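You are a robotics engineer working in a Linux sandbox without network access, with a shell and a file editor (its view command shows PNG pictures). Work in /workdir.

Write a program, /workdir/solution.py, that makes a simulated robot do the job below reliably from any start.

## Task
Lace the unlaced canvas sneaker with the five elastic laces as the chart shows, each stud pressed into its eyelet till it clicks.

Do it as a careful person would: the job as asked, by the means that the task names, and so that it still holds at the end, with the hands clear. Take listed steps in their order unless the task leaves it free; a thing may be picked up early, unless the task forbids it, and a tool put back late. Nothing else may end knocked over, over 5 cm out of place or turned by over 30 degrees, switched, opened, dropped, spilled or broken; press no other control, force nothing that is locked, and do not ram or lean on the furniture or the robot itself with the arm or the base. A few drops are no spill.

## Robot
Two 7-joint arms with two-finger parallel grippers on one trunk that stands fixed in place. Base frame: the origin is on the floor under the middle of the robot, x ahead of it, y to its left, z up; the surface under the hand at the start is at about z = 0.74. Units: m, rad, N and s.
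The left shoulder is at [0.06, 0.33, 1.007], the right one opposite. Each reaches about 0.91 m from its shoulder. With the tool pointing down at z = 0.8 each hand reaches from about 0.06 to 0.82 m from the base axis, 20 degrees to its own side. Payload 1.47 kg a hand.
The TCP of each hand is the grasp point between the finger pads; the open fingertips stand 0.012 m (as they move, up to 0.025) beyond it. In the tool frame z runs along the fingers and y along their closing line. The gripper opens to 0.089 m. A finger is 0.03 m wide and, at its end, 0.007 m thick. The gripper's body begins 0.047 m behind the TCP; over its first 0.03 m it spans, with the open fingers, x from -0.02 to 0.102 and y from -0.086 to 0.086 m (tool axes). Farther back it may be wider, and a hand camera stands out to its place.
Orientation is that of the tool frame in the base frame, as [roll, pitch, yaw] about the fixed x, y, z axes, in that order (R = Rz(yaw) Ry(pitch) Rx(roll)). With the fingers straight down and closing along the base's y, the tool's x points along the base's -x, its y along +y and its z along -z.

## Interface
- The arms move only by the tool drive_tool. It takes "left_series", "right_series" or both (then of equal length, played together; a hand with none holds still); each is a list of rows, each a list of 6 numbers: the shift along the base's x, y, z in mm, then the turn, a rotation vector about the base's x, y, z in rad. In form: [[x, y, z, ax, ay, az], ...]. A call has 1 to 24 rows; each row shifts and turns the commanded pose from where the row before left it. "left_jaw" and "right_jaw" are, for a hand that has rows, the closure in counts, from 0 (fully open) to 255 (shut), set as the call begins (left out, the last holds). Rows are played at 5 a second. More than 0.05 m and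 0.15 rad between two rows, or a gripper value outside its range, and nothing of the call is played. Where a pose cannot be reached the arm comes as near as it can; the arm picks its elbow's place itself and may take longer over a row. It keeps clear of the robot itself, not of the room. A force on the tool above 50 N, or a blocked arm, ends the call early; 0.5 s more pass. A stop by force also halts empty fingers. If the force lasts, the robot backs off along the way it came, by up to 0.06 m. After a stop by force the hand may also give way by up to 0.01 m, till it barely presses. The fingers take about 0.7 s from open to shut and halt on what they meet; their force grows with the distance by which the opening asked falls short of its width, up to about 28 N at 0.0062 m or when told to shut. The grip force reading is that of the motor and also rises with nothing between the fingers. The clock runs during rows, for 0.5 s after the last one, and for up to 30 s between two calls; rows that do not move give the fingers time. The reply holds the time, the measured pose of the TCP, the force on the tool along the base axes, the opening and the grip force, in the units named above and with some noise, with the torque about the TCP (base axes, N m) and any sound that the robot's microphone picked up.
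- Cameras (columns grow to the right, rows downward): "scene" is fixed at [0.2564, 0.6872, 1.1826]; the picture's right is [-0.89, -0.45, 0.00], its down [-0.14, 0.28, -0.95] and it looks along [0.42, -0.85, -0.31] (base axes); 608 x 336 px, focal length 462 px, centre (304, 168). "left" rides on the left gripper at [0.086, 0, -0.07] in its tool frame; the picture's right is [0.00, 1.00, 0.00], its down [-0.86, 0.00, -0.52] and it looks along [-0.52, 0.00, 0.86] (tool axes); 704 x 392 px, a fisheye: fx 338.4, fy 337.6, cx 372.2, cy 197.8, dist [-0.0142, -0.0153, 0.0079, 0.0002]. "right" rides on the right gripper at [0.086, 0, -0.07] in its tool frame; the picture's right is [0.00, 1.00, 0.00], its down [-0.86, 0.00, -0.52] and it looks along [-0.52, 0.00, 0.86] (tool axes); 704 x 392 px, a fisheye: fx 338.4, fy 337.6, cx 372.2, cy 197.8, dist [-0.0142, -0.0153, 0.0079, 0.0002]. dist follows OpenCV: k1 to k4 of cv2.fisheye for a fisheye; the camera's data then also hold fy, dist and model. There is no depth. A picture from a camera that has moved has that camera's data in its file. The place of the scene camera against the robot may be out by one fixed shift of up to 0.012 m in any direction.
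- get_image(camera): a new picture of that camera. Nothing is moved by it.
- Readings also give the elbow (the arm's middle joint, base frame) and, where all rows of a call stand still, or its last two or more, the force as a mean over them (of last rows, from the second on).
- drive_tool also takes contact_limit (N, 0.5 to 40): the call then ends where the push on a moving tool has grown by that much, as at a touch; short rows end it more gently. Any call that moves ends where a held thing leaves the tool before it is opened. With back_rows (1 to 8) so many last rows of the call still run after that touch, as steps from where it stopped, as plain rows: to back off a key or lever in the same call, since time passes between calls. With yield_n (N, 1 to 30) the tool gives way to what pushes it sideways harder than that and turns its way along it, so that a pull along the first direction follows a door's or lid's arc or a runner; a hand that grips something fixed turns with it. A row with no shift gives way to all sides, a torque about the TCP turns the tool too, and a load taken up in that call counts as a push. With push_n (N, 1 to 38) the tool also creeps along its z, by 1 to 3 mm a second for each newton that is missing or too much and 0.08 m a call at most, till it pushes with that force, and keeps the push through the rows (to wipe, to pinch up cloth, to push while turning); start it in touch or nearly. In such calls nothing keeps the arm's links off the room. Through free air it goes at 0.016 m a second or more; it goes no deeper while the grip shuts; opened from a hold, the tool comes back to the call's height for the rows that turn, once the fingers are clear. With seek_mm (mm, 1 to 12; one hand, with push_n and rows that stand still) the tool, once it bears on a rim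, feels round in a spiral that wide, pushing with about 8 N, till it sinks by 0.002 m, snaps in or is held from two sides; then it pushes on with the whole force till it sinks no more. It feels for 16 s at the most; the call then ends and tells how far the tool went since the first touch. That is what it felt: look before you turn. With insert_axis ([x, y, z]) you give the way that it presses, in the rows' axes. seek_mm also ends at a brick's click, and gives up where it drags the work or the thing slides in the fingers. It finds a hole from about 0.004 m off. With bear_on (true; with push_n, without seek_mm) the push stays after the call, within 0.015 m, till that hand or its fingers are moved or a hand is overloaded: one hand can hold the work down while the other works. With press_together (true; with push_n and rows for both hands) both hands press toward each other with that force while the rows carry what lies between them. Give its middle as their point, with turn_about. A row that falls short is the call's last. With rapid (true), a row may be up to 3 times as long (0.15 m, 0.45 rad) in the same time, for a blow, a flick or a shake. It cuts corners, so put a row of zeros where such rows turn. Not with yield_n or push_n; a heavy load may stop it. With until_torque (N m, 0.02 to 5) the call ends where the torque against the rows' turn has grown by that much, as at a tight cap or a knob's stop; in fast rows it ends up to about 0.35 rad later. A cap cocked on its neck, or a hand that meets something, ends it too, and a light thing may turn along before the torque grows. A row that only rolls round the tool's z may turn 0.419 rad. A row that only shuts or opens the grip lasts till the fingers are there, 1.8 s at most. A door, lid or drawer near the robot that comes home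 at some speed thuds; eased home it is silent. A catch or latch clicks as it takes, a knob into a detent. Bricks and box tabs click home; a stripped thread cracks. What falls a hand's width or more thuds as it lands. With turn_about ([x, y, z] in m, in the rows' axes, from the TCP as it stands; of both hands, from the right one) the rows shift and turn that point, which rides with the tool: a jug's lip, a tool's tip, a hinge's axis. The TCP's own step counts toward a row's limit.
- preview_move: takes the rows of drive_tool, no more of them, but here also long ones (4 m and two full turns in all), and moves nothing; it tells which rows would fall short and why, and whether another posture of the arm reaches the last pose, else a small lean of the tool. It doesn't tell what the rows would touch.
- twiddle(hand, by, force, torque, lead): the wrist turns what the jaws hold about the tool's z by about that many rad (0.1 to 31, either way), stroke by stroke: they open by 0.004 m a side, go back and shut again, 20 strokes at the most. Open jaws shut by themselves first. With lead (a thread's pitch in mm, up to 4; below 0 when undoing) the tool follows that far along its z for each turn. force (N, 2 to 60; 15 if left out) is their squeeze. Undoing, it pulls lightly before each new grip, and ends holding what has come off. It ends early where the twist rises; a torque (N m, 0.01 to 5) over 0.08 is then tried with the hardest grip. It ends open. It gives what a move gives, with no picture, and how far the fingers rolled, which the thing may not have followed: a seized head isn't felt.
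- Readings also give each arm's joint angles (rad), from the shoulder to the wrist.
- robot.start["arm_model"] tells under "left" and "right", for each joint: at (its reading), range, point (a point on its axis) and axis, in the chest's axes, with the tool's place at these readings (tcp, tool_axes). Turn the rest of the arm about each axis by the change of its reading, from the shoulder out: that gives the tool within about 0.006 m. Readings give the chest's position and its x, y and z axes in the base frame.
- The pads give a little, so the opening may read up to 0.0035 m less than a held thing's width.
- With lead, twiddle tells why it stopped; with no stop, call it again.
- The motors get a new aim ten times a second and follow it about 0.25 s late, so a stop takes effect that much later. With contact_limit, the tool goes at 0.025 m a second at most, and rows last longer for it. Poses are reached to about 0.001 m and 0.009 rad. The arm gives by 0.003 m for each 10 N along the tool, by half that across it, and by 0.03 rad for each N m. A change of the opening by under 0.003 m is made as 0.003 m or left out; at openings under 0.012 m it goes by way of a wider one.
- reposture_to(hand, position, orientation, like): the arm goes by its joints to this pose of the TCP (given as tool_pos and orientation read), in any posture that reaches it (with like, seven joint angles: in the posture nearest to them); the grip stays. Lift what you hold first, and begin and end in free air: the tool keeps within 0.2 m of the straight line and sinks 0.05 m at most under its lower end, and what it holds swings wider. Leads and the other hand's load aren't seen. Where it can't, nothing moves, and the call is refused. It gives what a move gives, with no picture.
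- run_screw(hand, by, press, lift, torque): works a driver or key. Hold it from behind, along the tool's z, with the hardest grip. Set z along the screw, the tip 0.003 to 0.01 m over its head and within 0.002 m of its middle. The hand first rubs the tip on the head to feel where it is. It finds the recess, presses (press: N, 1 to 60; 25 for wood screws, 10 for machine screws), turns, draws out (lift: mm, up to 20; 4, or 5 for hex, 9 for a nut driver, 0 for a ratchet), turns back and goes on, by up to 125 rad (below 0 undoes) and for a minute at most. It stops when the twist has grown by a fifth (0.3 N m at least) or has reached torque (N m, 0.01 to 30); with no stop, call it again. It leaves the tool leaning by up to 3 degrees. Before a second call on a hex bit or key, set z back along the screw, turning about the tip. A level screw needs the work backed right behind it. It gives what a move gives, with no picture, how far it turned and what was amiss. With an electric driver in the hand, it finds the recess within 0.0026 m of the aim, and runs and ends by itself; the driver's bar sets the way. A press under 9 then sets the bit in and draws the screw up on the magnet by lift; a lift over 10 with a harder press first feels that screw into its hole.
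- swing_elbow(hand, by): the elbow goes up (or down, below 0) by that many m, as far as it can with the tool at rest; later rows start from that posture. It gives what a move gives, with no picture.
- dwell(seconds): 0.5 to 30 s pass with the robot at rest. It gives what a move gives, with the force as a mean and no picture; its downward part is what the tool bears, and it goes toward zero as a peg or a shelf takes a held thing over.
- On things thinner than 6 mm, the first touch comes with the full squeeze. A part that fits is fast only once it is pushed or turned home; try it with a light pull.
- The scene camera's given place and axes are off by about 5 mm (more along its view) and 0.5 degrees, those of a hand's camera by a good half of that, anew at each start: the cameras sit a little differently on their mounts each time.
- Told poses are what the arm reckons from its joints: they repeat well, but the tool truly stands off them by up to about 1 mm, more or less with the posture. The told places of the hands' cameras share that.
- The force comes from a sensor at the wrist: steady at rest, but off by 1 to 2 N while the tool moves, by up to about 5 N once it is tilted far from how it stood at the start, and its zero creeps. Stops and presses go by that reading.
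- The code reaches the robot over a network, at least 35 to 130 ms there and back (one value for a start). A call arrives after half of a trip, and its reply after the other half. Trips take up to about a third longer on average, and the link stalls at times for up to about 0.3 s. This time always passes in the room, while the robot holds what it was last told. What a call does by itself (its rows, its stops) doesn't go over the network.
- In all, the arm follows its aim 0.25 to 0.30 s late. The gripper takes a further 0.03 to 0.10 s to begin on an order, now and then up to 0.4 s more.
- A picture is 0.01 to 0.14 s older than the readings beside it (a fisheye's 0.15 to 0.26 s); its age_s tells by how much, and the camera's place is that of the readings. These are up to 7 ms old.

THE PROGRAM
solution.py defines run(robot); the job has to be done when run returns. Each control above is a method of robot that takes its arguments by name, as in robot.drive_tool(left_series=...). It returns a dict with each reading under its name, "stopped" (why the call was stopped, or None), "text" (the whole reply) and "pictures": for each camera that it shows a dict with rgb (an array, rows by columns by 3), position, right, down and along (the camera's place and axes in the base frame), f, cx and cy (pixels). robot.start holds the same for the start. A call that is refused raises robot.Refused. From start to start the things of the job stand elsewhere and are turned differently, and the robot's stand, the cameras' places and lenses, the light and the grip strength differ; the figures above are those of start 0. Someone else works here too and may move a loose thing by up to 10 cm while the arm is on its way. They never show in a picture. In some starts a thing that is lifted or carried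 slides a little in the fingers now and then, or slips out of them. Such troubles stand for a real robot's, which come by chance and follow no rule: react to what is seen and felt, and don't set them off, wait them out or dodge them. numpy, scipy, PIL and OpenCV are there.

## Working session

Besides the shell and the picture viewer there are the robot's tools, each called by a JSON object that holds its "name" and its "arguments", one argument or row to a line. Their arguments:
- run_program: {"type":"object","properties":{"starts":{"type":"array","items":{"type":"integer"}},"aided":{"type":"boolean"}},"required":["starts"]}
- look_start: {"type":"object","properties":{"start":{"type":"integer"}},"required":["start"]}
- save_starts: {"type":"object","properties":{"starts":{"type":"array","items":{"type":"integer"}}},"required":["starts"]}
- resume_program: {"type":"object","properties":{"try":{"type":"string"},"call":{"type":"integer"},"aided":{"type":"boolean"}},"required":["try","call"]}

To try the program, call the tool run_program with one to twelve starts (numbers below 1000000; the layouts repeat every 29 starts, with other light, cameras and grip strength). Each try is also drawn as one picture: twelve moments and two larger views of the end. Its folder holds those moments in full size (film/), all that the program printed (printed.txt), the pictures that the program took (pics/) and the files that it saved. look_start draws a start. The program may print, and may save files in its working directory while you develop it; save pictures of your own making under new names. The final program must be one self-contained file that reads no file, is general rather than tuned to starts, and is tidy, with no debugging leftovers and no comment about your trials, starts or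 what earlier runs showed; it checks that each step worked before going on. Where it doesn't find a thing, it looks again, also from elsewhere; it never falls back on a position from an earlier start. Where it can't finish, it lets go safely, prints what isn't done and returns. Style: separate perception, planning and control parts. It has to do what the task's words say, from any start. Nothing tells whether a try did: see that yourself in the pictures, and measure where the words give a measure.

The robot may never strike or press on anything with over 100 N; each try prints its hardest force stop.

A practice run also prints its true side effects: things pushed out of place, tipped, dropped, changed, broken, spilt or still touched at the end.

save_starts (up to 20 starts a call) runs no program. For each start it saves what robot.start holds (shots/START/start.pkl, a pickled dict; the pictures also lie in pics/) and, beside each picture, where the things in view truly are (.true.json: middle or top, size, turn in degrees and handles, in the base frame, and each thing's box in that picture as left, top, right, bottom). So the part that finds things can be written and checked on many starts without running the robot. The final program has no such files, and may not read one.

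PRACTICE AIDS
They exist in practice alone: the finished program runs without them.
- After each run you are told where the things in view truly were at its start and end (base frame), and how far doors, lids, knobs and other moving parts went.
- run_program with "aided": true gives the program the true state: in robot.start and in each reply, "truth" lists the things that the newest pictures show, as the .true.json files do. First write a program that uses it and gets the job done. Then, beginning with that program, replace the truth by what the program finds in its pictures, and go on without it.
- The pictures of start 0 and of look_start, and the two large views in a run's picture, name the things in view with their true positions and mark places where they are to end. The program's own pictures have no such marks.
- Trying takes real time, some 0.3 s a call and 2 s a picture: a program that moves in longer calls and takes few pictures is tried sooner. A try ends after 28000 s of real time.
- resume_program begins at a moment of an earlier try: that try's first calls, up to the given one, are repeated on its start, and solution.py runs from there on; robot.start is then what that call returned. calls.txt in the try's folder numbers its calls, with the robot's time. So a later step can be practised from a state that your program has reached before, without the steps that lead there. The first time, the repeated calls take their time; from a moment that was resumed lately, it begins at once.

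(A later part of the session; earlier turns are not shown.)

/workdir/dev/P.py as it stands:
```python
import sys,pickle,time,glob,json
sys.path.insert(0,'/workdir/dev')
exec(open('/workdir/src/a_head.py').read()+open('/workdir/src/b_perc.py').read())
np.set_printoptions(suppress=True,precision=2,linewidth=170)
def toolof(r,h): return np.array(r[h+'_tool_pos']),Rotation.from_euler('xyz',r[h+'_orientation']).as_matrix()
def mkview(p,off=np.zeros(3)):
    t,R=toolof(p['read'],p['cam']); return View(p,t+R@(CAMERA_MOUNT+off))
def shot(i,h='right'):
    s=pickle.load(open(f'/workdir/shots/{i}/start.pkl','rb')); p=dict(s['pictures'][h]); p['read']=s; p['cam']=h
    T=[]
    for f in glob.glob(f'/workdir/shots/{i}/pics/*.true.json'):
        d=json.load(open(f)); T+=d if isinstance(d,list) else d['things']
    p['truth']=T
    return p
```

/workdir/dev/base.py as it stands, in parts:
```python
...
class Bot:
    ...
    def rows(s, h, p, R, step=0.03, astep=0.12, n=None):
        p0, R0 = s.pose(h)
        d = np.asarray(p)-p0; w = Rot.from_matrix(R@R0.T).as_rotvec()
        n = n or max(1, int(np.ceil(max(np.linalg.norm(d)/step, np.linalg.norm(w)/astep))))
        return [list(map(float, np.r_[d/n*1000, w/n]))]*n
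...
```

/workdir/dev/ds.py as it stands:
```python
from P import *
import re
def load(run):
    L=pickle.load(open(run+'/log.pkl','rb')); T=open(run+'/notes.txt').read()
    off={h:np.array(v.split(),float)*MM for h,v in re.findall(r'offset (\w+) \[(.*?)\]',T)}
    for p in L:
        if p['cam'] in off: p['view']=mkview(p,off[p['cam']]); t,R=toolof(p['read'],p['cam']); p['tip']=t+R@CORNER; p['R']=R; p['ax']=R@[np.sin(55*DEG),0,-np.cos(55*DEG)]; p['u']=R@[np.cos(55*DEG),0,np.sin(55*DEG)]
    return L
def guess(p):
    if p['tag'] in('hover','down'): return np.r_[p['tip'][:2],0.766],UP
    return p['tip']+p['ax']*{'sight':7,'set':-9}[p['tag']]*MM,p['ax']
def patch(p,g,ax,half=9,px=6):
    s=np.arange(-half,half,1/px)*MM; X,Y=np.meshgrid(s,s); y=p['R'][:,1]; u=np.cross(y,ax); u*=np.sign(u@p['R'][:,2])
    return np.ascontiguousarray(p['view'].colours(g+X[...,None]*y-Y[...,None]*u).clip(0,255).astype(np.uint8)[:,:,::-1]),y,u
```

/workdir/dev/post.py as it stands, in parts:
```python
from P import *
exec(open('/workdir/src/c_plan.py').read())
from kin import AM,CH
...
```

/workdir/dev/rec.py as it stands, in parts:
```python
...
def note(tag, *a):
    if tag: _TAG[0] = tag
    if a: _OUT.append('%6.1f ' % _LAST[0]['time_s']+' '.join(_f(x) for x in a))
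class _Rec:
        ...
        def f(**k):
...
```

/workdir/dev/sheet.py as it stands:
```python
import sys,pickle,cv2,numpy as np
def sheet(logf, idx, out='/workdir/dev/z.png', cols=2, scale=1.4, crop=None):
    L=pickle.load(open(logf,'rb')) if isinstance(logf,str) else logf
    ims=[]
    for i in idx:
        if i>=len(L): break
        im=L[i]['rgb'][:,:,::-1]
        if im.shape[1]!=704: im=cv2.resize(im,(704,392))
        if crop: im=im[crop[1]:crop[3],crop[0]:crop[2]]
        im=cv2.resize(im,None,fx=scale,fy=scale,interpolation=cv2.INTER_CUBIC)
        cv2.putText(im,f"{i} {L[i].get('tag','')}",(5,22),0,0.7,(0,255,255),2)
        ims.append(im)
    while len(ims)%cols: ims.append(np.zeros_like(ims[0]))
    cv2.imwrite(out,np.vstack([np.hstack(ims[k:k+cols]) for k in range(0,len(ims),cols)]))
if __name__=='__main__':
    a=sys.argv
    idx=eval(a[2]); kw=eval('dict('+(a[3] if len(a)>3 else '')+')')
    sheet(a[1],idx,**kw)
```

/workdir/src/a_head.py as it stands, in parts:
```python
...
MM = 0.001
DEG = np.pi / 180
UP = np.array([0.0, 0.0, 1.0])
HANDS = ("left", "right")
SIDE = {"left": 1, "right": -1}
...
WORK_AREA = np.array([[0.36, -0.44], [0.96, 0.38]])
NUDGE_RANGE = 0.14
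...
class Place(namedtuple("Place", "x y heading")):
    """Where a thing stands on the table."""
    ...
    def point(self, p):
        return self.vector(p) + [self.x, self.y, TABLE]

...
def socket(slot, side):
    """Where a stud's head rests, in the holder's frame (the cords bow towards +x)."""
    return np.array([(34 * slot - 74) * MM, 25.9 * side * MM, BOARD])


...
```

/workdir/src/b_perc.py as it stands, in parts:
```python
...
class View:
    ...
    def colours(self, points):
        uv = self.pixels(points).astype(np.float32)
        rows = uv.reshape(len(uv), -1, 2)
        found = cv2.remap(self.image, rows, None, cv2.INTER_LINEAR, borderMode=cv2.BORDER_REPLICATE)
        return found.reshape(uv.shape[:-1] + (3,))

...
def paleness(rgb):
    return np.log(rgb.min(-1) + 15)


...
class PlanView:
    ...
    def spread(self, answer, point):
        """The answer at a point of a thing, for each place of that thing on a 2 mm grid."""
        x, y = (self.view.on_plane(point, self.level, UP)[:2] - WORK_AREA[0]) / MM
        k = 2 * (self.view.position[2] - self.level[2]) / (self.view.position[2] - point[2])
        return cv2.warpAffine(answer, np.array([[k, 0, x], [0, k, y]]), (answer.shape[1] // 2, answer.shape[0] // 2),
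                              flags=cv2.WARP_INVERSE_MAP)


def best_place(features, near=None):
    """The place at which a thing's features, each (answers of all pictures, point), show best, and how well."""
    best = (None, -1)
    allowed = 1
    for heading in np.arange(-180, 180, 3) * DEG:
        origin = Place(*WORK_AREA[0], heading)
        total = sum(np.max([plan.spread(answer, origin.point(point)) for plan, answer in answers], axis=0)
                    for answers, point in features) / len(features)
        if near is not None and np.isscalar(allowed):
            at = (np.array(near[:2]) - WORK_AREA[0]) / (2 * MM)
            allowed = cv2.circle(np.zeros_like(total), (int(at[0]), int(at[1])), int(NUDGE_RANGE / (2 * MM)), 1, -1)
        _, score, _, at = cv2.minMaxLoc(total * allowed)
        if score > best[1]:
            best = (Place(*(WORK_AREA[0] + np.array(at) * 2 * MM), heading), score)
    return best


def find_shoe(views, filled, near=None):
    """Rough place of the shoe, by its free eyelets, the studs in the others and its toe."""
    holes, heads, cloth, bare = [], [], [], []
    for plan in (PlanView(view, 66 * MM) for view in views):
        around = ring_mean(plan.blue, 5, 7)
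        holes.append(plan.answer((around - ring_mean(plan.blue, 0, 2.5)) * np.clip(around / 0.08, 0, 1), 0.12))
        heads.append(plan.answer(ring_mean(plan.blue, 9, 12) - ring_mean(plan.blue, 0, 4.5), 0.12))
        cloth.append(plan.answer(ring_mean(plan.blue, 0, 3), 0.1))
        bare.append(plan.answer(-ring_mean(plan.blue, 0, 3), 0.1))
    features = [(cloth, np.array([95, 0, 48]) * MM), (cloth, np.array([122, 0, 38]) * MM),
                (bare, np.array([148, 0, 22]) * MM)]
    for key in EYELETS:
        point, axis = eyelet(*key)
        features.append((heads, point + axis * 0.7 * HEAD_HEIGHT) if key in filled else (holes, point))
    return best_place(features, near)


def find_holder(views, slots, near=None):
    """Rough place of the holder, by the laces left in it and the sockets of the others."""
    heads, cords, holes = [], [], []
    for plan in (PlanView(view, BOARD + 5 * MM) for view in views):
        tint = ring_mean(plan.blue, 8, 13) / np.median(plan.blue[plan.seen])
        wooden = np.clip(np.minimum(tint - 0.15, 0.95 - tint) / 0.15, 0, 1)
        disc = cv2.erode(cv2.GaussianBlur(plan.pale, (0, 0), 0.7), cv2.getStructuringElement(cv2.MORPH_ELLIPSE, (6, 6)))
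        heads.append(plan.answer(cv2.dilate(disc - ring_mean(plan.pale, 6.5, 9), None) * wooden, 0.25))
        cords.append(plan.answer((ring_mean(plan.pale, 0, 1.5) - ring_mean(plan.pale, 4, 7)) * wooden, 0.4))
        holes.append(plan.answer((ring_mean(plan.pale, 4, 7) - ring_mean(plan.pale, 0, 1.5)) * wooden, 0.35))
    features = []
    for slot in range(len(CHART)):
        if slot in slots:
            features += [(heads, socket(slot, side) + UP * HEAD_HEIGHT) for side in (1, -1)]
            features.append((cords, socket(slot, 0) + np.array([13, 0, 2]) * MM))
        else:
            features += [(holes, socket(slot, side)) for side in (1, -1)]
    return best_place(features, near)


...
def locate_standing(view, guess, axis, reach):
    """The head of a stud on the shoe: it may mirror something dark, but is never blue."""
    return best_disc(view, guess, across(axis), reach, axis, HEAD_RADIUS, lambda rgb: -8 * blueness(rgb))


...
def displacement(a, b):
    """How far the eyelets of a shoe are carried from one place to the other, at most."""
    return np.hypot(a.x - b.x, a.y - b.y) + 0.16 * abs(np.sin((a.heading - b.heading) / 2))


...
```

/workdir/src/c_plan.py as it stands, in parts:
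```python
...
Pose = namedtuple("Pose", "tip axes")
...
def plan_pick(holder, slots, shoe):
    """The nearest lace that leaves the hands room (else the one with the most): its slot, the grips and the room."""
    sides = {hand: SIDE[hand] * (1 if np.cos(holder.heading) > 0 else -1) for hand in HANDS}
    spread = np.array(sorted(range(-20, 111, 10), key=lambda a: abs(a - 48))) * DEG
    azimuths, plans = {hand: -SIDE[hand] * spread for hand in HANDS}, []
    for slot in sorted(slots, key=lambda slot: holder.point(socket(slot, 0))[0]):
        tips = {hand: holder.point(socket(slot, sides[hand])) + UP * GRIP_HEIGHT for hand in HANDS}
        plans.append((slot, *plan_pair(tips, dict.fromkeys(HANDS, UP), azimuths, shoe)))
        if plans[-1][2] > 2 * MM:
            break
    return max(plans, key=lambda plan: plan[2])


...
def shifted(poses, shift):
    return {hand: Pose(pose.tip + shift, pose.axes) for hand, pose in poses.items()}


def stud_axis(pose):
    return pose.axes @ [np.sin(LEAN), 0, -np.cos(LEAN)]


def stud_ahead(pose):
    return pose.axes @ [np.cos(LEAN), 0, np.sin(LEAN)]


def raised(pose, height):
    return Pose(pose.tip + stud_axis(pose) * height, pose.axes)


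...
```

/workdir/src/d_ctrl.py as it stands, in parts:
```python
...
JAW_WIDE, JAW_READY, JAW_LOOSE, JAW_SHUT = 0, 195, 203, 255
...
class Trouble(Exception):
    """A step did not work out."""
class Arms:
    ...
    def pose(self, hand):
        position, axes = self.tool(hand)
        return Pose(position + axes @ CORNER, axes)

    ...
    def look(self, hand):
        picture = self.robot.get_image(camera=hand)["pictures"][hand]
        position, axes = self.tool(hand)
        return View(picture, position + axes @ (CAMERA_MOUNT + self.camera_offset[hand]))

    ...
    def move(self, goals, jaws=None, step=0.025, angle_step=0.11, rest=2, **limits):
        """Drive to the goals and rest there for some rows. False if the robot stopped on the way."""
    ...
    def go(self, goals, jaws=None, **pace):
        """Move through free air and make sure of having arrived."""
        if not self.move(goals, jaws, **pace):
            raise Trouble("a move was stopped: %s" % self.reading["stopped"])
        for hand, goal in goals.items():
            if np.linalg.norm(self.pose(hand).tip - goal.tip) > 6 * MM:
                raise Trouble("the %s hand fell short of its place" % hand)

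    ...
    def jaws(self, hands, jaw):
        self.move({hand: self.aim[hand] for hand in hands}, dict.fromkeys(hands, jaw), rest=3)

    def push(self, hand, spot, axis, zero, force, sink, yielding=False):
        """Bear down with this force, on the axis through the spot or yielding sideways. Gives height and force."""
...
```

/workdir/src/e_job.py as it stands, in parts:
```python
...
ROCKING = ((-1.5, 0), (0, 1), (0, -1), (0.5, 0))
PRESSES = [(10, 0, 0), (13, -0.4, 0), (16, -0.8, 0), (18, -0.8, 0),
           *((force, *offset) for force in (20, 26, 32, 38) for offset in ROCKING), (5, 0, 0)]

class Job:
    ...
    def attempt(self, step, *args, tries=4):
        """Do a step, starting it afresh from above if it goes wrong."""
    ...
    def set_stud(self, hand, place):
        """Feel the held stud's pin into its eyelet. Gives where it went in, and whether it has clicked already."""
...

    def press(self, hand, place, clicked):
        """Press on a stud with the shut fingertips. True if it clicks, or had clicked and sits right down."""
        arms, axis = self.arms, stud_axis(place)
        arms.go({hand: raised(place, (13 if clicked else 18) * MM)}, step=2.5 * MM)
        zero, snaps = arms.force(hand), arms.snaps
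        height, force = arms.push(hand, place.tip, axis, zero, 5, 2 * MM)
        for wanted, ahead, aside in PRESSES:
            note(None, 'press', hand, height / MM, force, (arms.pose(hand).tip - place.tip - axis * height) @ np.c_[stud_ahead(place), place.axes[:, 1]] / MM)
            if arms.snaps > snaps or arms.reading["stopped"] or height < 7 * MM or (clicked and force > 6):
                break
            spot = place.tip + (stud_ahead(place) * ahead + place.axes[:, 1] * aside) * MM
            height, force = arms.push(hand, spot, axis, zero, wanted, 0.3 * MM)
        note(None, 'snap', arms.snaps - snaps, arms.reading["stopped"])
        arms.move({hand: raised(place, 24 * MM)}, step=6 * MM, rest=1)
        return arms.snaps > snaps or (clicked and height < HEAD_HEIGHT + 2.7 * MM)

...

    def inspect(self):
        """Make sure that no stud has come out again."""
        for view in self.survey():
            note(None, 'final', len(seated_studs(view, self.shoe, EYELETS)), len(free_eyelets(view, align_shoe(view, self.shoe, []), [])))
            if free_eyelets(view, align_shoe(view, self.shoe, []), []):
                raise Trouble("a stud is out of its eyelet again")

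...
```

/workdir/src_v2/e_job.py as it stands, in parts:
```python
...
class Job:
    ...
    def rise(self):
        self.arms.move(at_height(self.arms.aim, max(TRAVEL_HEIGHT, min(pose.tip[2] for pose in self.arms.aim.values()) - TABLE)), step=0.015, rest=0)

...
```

View /workdir/runs/025_start128/film.png

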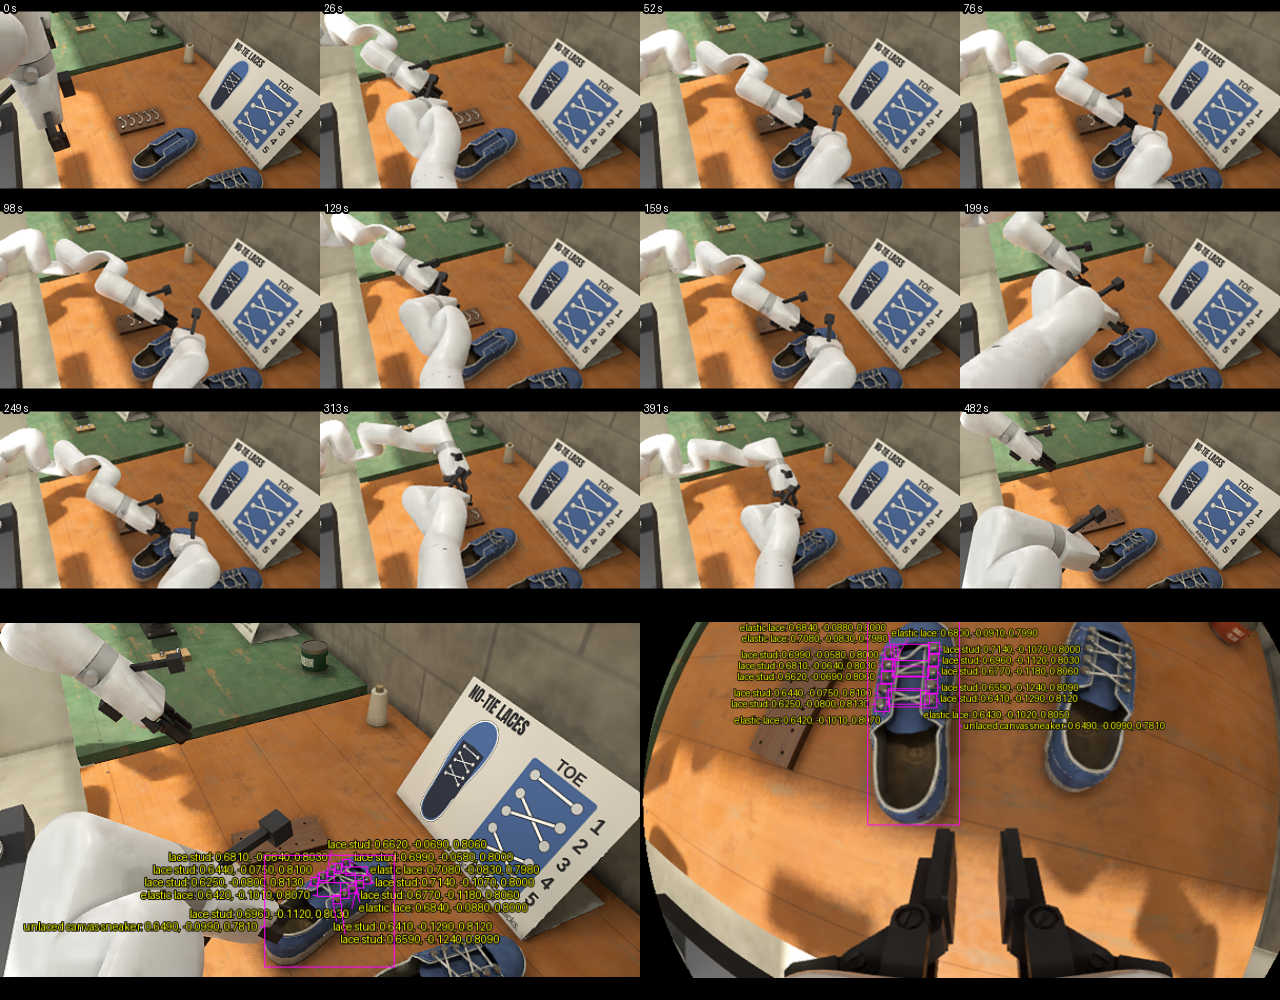

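```bash
cd /workdir && grep -E " holder |rest left" runs/025_start126/notes.txt | grep -v pic | cut -c1-130; echo; grep -E "touch|set (l|r)|standing|press|snap" runs/025_start132/notes.txt | grep -v pic | sed -n 1,34p | cut -c1-100;  echo; grep -E "fit|touch|set (l|r)|standing|press|snap" runs/025_start129/notes.txt | grep -v pic | sed -n 26,60p | cut -c1-100
```

```text
  19.2 shoe (0.7000 -0.1460 15.0) 0.91 holder (0.5560 0.0700 -168.0) 0.79
  25.1 rest left [3.20 0.50 0.00] 0.92 tip [0.46 -0.02 105.96]
  29.5 rest left [2.60 0.50 0.00] 0.96 tip [-0.54 -0.02 21.96]
  31.7 rest left [0.50 -0.30 0.00] 0.97 tip [0.26 -0.62 -0.04]
 105.2 shoe (0.7000 -0.1460 15.0) 0.97 holder (0.6060 0.0800 12.0) 0.72
 110.2 rest left [-1.60 0.30 0.00] 0.88 tip [-0.02 -0.25 106.28]
 114.6 rest left [-1.70 -0.10 0.00] 0.95 tip [0.08 -0.05 22.28]
 116.7 rest left [-0.20 -0.20 0.00] 0.97 tip [0.58 -0.15 -0.32]
 193.5 shoe (0.7000 -0.1460 15.0) 0.97 holder (0.6060 0.0800 12.0) 0.74
 198.5 rest left [-1.50 0.00 0.00] 0.88 tip [-0.33 -0.37 106.02]
 202.9 rest left [-1.60 -0.40 0.00] 0.93 tip [-0.63 0.13 21.92]
 205.1 rest left [0.00 0.00 0.00] 0.96 tip [-0.43 -0.17 0.22]
 279.9 shoe (0.7000 -0.1460 15.0) 0.98 holder (0.6040 0.0820 12.0) 0.70
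 284.7 rest left [0.20 -2.10 0.00] 0.89 tip [-0.37 -0.20 105.68]
 289.2 rest left [0.40 -2.20 0.00] 0.94 tip [-0.37 -0.30 22.18]
 291.3 rest left [0.00 0.10 0.00] 0.95 tip [-0.33 -0.18 -0.52]
 368.5 shoe (0.7000 -0.1460 15.0) 0.98 holder (0.6020 0.0800 12.0) 0.75
 374.2 rest left [2.60 -0.20 0.00] 0.86 tip [0.38 -0.14 106.07]
 378.6 rest left [2.30 -0.50 0.00] 0.93 tip [0.32 -0.02 21.47]
 380.7 rest left [0.30 0.00 0.00] 0.95 tip [0.52 0.38 0.37]
 451.3 shoe (0.7000 -0.1440 15.0) 0.99 holder (0.5580 0.0700 -168.0) 0.96

  13.7 offset left [0.85 0.53 3.63] 0.77
  13.7 offset right [-5.92 1.49 9.21] 0.64
  49.9 touch left 10.64 2.59 [0.38 -0.32 -0.02]
  51.5 set left 9.89 7.72 [0.17 -0.11 -0.01] 0
  52.9 set left 8.67 10.57 [-0.54 0.48 0.02] 0
  58.9 touch right 10.62 2.23 [-0.19 0.13 0.05]
  60.5 set right 8.80 6.52 [-0.14 -0.86 -0.11] 0
  62.1    call 43 [heard: snap]
  62.1 set right 5.32 8.02 [-0.27 -0.71 -0.07] 1
  67.2 standing left [1.28 0.10 -0.23] 0.81
  72.1 press left 15.23 3.73 [-0.16 0.21]
  73.7 press left 15.00 8.79 [0.60 0.03]
  75.1 press left 14.31 12.37 [0.16 0.11]
  76.5    call 53 [heard: snap]
  76.5 press left 11.45 14.13 [-1.74 0.19]
  76.5 snap 1 None
  81.0 standing right [-0.11 -0.49 -0.06] 0.70
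  86.2 press right 12.83 6.32 [0.41 0.42]
  86.2 snap 0 None
  90.8 standing right [0.18 -0.89 -0.16] 0.63
  96.5 press right 12.50 6.06 [0.25 0.14]
  96.5 snap 0 None
 136.6 touch left 10.96 2.76 [-0.00 -0.36 0.05]
 138.3 set left 9.15 5.82 [-0.32 0.18 0.03] 0
 139.9 set left 6.74 9.72 [-0.67 0.13 0.09] 0
 145.9 touch right 12.03 3.41 [0.13 0.36 0.03]
 147.3 set right 11.43 6.50 [-0.25 0.23 0.07] 0
 148.7 set right 9.92 11.65 [-0.48 -0.57 -0.01] 0
 154.1 standing left [0.08 0.69 -0.11] 0.79
 159.0 press left 12.71 1.00 [-0.60 -0.04]
 160.8 press left 12.43 10.04 [-0.09 -0.07]
 162.2    call 113 [heard: snap]
 162.2 press left 10.28 11.27 [-0.64 -0.00]
 162.2 snap 1 None

  98.2 press right 13.95 19.89 [-1.28 -0.02]
  99.4    call 70 [heard: snap]
  99.4 press right 10.59 17.01 [-0.78 0.06]
  99.4 snap 1 None
 133.1 fit left (0.6613 -0.0726 -6.7) 5 4 held -0.40 0.83 0.0115 5
 133.1 fit right (0.6604 -0.0683 -6.1) 6 3 held -0.50 0.78 0.0115 10
 138.9 touch left 11.77 3.32 [-0.27 0.04 0.04]
 140.3 set left 10.44 6.88 [-0.37 0.63 -0.01] 0
 141.9 set left 8.01 8.96 [-0.60 1.40 -0.07] 0
 149.1 touch right 10.19 5.37 [0.10 -0.11 -0.03]
 150.5 set right 8.68 6.26 [-0.19 -0.91 -0.12] 0
 152.1    call 109 [heard: snap]
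 152.1 set right 5.50 8.40 [-0.32 -0.64 -0.06] 1
 157.2 standing left [0.79 0.00 -0.14] 0.76
 162.1 press left 14.46 4.47 [-0.01 -0.17]
 163.7 press left 14.32 9.16 [-0.17 -0.19]
 165.1    call 118 [heard: snap]
 165.1 press left 11.30 9.98 [-0.38 -0.27]
 165.1 snap 1 None
 169.4 standing right [0.08 -0.99 -0.17] 0.79
 174.7 press right 11.83 6.31 [1.07 0.10]
 174.7 snap 0 None
 205.7 fit left (0.6613 -0.0729 -6.5) 4 2 held 0.10 0.87 0.0115 5
 205.7 fit right (0.6605 -0.0686 -6.3) 2 3 held 0.0000 0.74 0.0113 10
 211.4 touch left 11.30 2.35 [-0.52 0.41 0.04]
 213.1 set left 10.14 8.08 [-0.47 0.37 0.04] 0
 214.5 set left 9.05 10.49 [-0.63 1.46 -0.07] 0
 220.6 touch right 10.77 2.07 [0.23 -0.30 -0.08]
 222.2 set right 8.92 6.29 [-0.68 -0.74 -0.02] 0
 223.8 set right 7.71 10.87 [-0.88 -0.64 0.03] 0
 229.0 standing left [0.21 -0.40 0.01] 0.67
 233.8 press left 16.16 4.59 [-0.15 0.07]
 235.4 press left 16.03 9.79 [0.19 0.15]
 236.8 press left 15.88 12.82 [-0.10 0.15]
 238.2 press left 15.35 15.39 [0.03 0.08]
```

```bash
cd /workdir && python3 dev/sheet.py runs/025_start126/log.pkl "[2,3,15,16]" "scale=1.3"
```

```text
(no output)
```

View /workdir/dev/z.png

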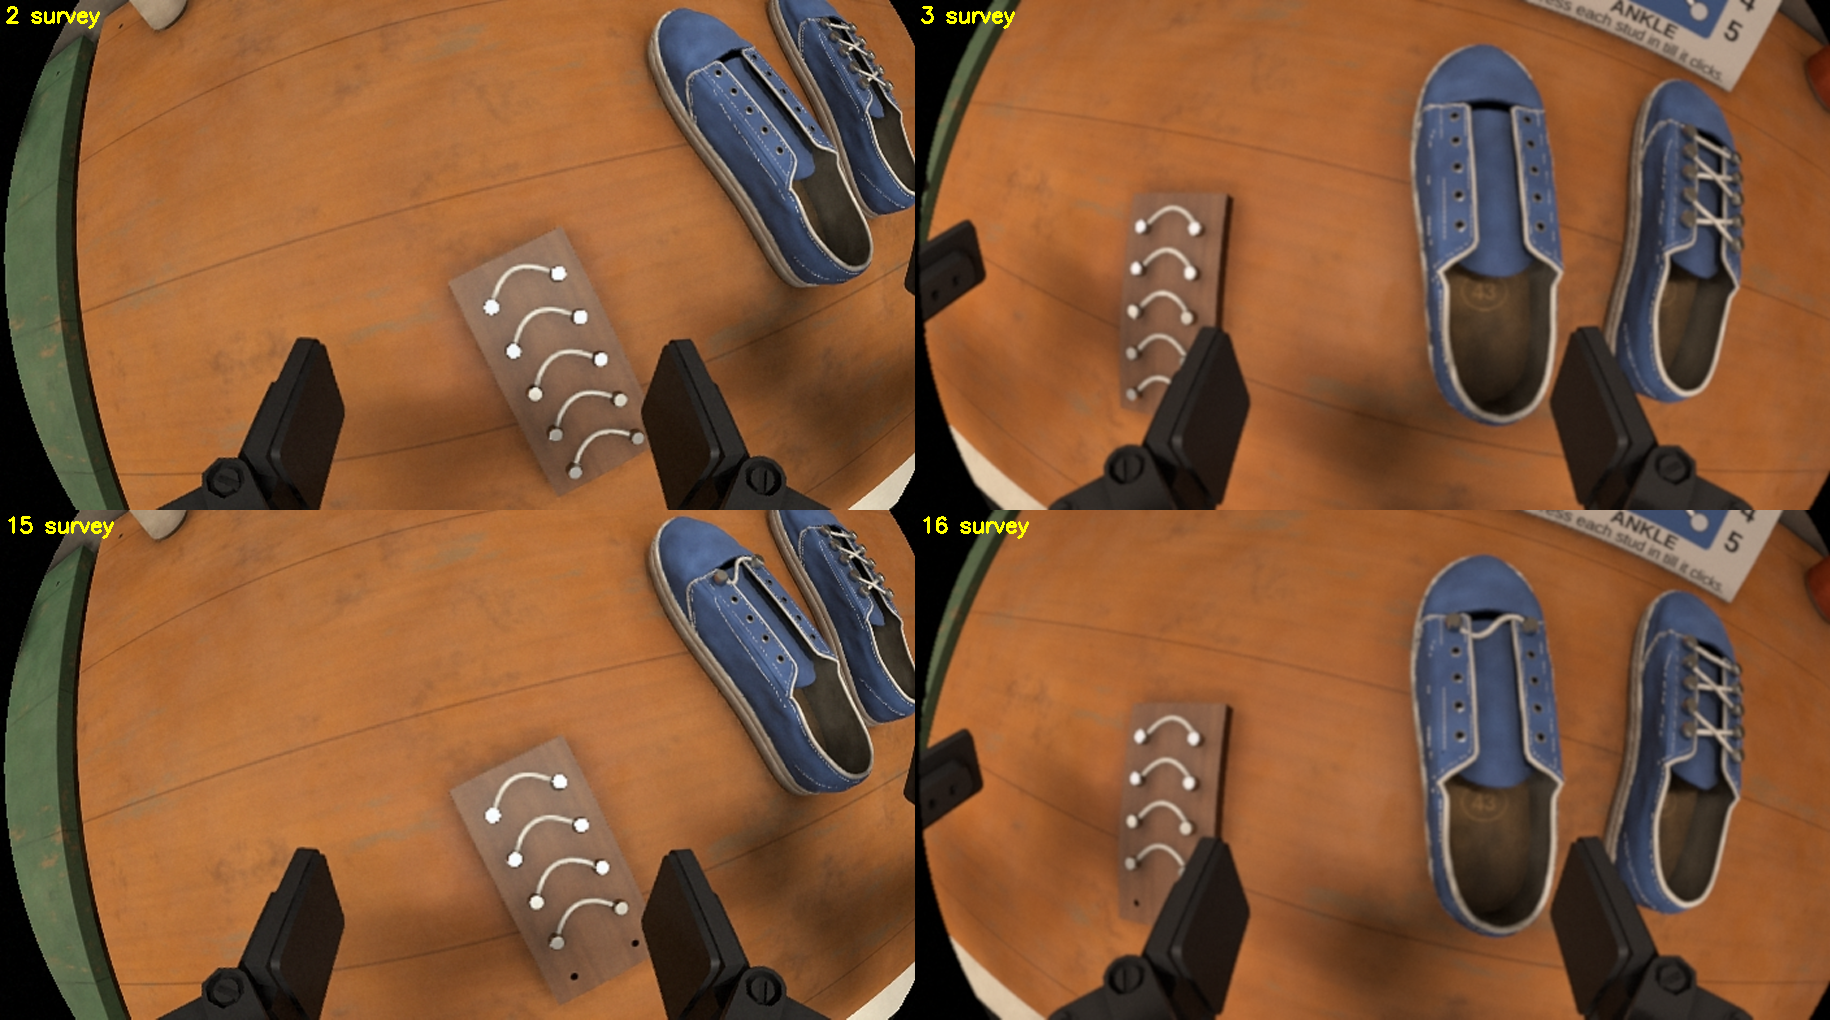

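```bash
cd /workdir/dev && cat > t5.py <<'E'
from ds import *
for run in sorted(glob.glob('../runs/025*')):
    L=load(run); T=open(run+'/notes.txt').read()
    h=[float(x) for x in re.findall(r'holder \((.*?)\)',T)[0].split()]
    if abs(h[2])>90: h=[.571,.073,12]
    H=Place(h[0],h[1],h[2]*DEG); out=[]
    for p in L[2:4]:
        v=p['view']; xs=np.arange(6,26,.5)
        prof=np.mean([paleness(v.colours(H.point(socket(s,0)+np.c_[xs,0*xs,0*xs+2]*MM)[None])[0]) for s in range(5)],0)
        out.append(xs[prof.argmax()])
    print(run[-3:],h,out)
E
python3 t5.py
```

```text
119 [0.722, 0.12, 30.0] [np.float64(14.5), np.float64(14.0)]
123 [0.628, 0.094, -33.0] [np.float64(14.5), np.float64(14.0)]
124 [0.696, 0.122, 3.0] [np.float64(13.5), np.float64(14.5)]
125 [0.692, 0.104, 0.0] [np.float64(13.5), np.float64(14.5)]
126 [0.571, 0.073, 12] [np.float64(15.5), np.float64(16.5)]
127 [0.72, 0.112, -12.0] [np.float64(17.0), np.float64(14.0)]
128 [0.634, 0.094, -6.0] [np.float64(14.5), np.float64(14.0)]
129 [0.686, 0.104, -30.0] [np.float64(17.5), np.float64(12.5)]
130 [0.664, 0.122, 0.0] [np.float64(15.5), np.float64(14.5)]
131 [0.668, 0.072, -3.0] [np.float64(15.0), np.float64(13.0)]
132 [0.616, 0.024, -6.0] [np.float64(14.0), np.float64(14.5)]
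133 [0.72, 0.068, 0.0] [np.float64(15.5), np.float64(15.0)]
```

```bash
cd /workdir && python3 - <<'E'
def sub(f,a,b):
    s=open(f).read(); assert s.count(a)==1,(f,a,s.count(a)); open(f,'w').write(s.replace(a,b))
b='src/b_perc.py'
sub(b,'''def best_place(features, near=None):
    """The place at which a thing's features, each (answers of all pictures, point), show best, and how well."""
    best = (None, -1)
    allowed = 1
    for heading in np.arange(-180, 180, 3) * DEG:
        origin = Place(*WORK_AREA[0], heading)
        total = sum(np.max([plan.spread(answer, origin.point(point)) for plan, answer in answers], axis=0)
                    for answers, point in features) / len(features)
        if near is not None and np.isscalar(allowed):
            at = (np.array(near[:2]) - WORK_AREA[0]) / (2 * MM)
            allowed = cv2.circle(np.zeros_like(total), (int(at[0]), int(at[1])), int(NUDGE_RANGE / (2 * MM)), 1, -1)
        _, score, _, at = cv2.minMaxLoc(total * allowed)
''','''def best_place(features, headings, near=None):
    """The place at which a thing's features, each (answers of all pictures, point), show best, and how well."""
    best = (None, -1)
    for heading in headings:
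        origin = Place(*WORK_AREA[0], heading)
        total = sum(np.max([plan.spread(answer, origin.point(point)) for plan, answer in answers], axis=0)
                    for answers, point in features) / len(features)
        if near is not None:
            at = (np.array(near[:2]) - WORK_AREA[0]) / (2 * MM)
            total *= cv2.circle(np.zeros_like(total), (int(at[0]), int(at[1])), int(NUDGE_RANGE / (2 * MM)), 1, -1)
        _, score, _, at = cv2.minMaxLoc(total)
''')
sub(b,'''else (holes, point))
    return best_place(features, near)''','''else (holes, point))
    return best_place(features, np.arange(-180, 180, 3) * DEG, near)''')
sub(b,'''for side in (1, -1)]
    return best_place(features, near)''','''for side in (1, -1)]
    return best_place(features, np.arange(-90, 90, 3) * DEG, near)''')
sub(b,'np.array([13, 0, 2]) * MM','np.array([14.5, 0, 2]) * MM')
c='src/c_plan.py'
sub(c,'''    sides = {hand: SIDE[hand] * (1 if np.cos(holder.heading) > 0 else -1) for hand in HANDS}
''','')
sub(c,'socket(slot, sides[hand])','socket(slot, SIDE[hand])')
e='src/e_job.py'
s=open(e).read()
i=s.index('    def press(self'); j=s.index('    def inspect(')
s=s[:i]+'''    def press(self, hand, place):
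        """Press on a stud with the shut fingertips, harder and harder. True once it clicks."""
        arms, axis = self.arms, stud_axis(place)
        arms.go({hand: raised(place, 18 * MM)}, step=2.5 * MM)
        zero, snaps = arms.force(hand), arms.snaps
        for wanted, ahead, aside in PRESSES:
            spot = place.tip + (stud_ahead(place) * ahead + place.axes[:, 1] * aside) * MM
            height, force = arms.push(hand, spot, axis, zero, wanted, (2 if wanted < 10 else 0.3) * MM)
            note(None, 'press', hand, height / MM, force, (arms.pose(hand).tip - place.tip - axis * height) @ np.c_[stud_ahead(place), place.axes[:, 1]] / MM)
            if arms.snaps > snaps or arms.reading["stopped"] or height < 7 * MM:
                break
        note(None, 'snap', arms.snaps - snaps, arms.reading["stopped"])
        arms.move({hand: raised(place, 24 * MM)}, step=6 * MM, rest=1)
        return arms.snaps > snaps

    def click_stud(self, hand, place):
        """See where a stud that is set in its eyelet stands, and press it home."""
        arms, head = self.arms, raised(place, 11 * MM).tip
        for _ in range(3):
            note('set')
            found, score = locate_standing(arms.look(hand), head, stud_axis(place), 3 * MM)
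            note(None, 'standing', hand, (found - head) / MM, score)
            arms.jaws([hand], JAW_SHUT)
            if self.press(hand, Pose(place.tip + (found - head if score > 0.25 else 0), place.axes)):
                return
            arms.jaws([hand], JAW_LOOSE)
        raise Trouble("the %s stud does not click" % hand)

    def lace(self, rows):
        """Take a lace from the holder and fasten it in these rows."""
        arms = self.arms
        keys = {hand: (row, SIDE[hand]) for hand, row in zip(HANDS, rows)}
        self.attempt(self.grip_lace)
        arms.move(shifted(arms.aim, UP * 15 * MM), step=4 * MM, rest=0)
        arms.rise()
        places, clicked = self.attempt(self.set_first_stud, keys)
        places["right"], clicked["right"] = self.set_stud("right", places["right"])
        arms.jaws(HANDS, JAW_LOOSE)
        arms.go({hand: raised(place, 24 * MM) for hand, place in places.items()}, step=4 * MM)
        for hand in HANDS:
            if not clicked[hand]:
                self.click_stud(hand, places[hand])
        self.filled += keys.values()
        arms.rise()

'''+s[j:]
s=s.replace('''PRESSES = [(10, 0, 0), (13, -0.4, 0), (16, -0.8, 0), (18, -0.8, 0),
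           *((force, *offset) for force in (20, 26, 32, 38) for offset in ROCKING), (5, 0, 0)]''','''PRESSES = [(5, 0, 0), (10, 0, 0), (13, -0.4, 0), (16, -0.8, 0), (18, -0.8, 0),
           *((force, *offset) for force in (20, 26, 32, 38) for offset in ROCKING)]''')
open(e,'w').write(s)
E
./build.sh; cd dev; cat > t6.py <<'E'
from ds import *
for run in sorted(glob.glob('../runs/02[45]*')):
    L=load(run); S=[i for i,p in enumerate(L) if p['tag']=='survey' and p['cam']=='left']; near=None; out=[]
    for k,i in enumerate(S[:5]):
        h,sc=find_holder([L[i]['view'],L[i+1]['view']],list(range(k,5)),near); 
        if near is None: first=h
        near=h; out.append('%.2f(%.0f)'%(sc,1000*displacement(first,h)))
    print(run[-3:],'%.3f %.3f %.0f'%(first.x,first.y,first.heading/DEG),*out)
E
python3 t6.py
```

```text
111 0.678 0.116 12 0.92(0) 0.90(0) 0.90(4) 0.91(7) 0.92(7)
112 0.558 0.078 33 0.89(0) 0.90(0) 0.87(0) 0.85(0) 0.86(2)
113 0.720 0.106 -18 0.95(0) 0.95(0) 0.95(0) 0.93(0) 0.91(2)
114 0.716 0.028 30 0.91(0) 0.91(2) 0.90(2) 0.95(2) 0.94(2)
115 0.646 0.078 -15 0.95(0) 0.93(4) 0.93(4) 0.92(6) 0.93(6)
116 0.652 0.062 9 0.96(0) 0.93(0) 0.92(0) 0.94(2) 0.93(2)
117 0.724 0.094 -9 0.97(0) 0.96(0) 0.96(0) 0.97(0) 0.97(0)
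118 0.700 0.104 -6 0.94(0) 0.92(0) 0.89(0) 0.89(2) 0.93(2)
119 0.722 0.118 30 0.92(0) 0.96(0) 0.95(0) 0.95(0) 0.94(2)
120 0.684 0.094 -24 0.93(0) 0.93(2) 0.94(2) 0.96(2) 0.97(2)
121 0.682 0.110 -3 0.96(0) 0.95(0) 0.96(0) 0.94(2) 0.96(2)
122 0.678 0.122 33 0.94(0) 0.92(3) 0.92(3) 0.93(2) 0.94(2)
119 0.722 0.118 30 0.94(0) 0.94(0) 0.95(0) 0.95(0) 0.94(0)
123 0.626 0.092 -33 0.91(0) 0.90(0) 0.93(2) 0.93(2) 0.97(2)
124 0.694 0.124 3 0.92(0) 0.94(2) 0.94(2) 0.95(2) 0.95(2)
125 0.690 0.102 0 0.90(0) 0.91(0) 0.93(2) 0.92(0) 0.94(2)
126 0.572 0.072 12 0.94(0) 0.91(2) 0.88(3) 0.90(3) 0.93(3)
127 0.720 0.112 -12 0.97(0) 0.98(0) 0.98(0) 0.97(0) 0.98(0)
128 0.632 0.092 -6 0.90(0) 0.92(2) 0.94(4) 0.94(2) 0.94(2)
129 0.686 0.106 -30 0.94(0) 0.90(0) 0.90(0) 0.92(0) 0.94(3)
130 0.664 0.122 0 0.94(0) 0.94(0) 0.92(0) 0.90(0) 0.93(2)
131 0.666 0.072 -3 0.96(0) 0.96(0) 0.97(0) 0.95(0) 0.96(0)
132 0.616 0.024 -6 0.86(0) 0.90(0) 0.89(0) 0.90(2) 0.90(2)
133 0.720 0.070 0 0.90(0) 0.87(2) 0.84(0) 0.87(3) 0.91(3)
```

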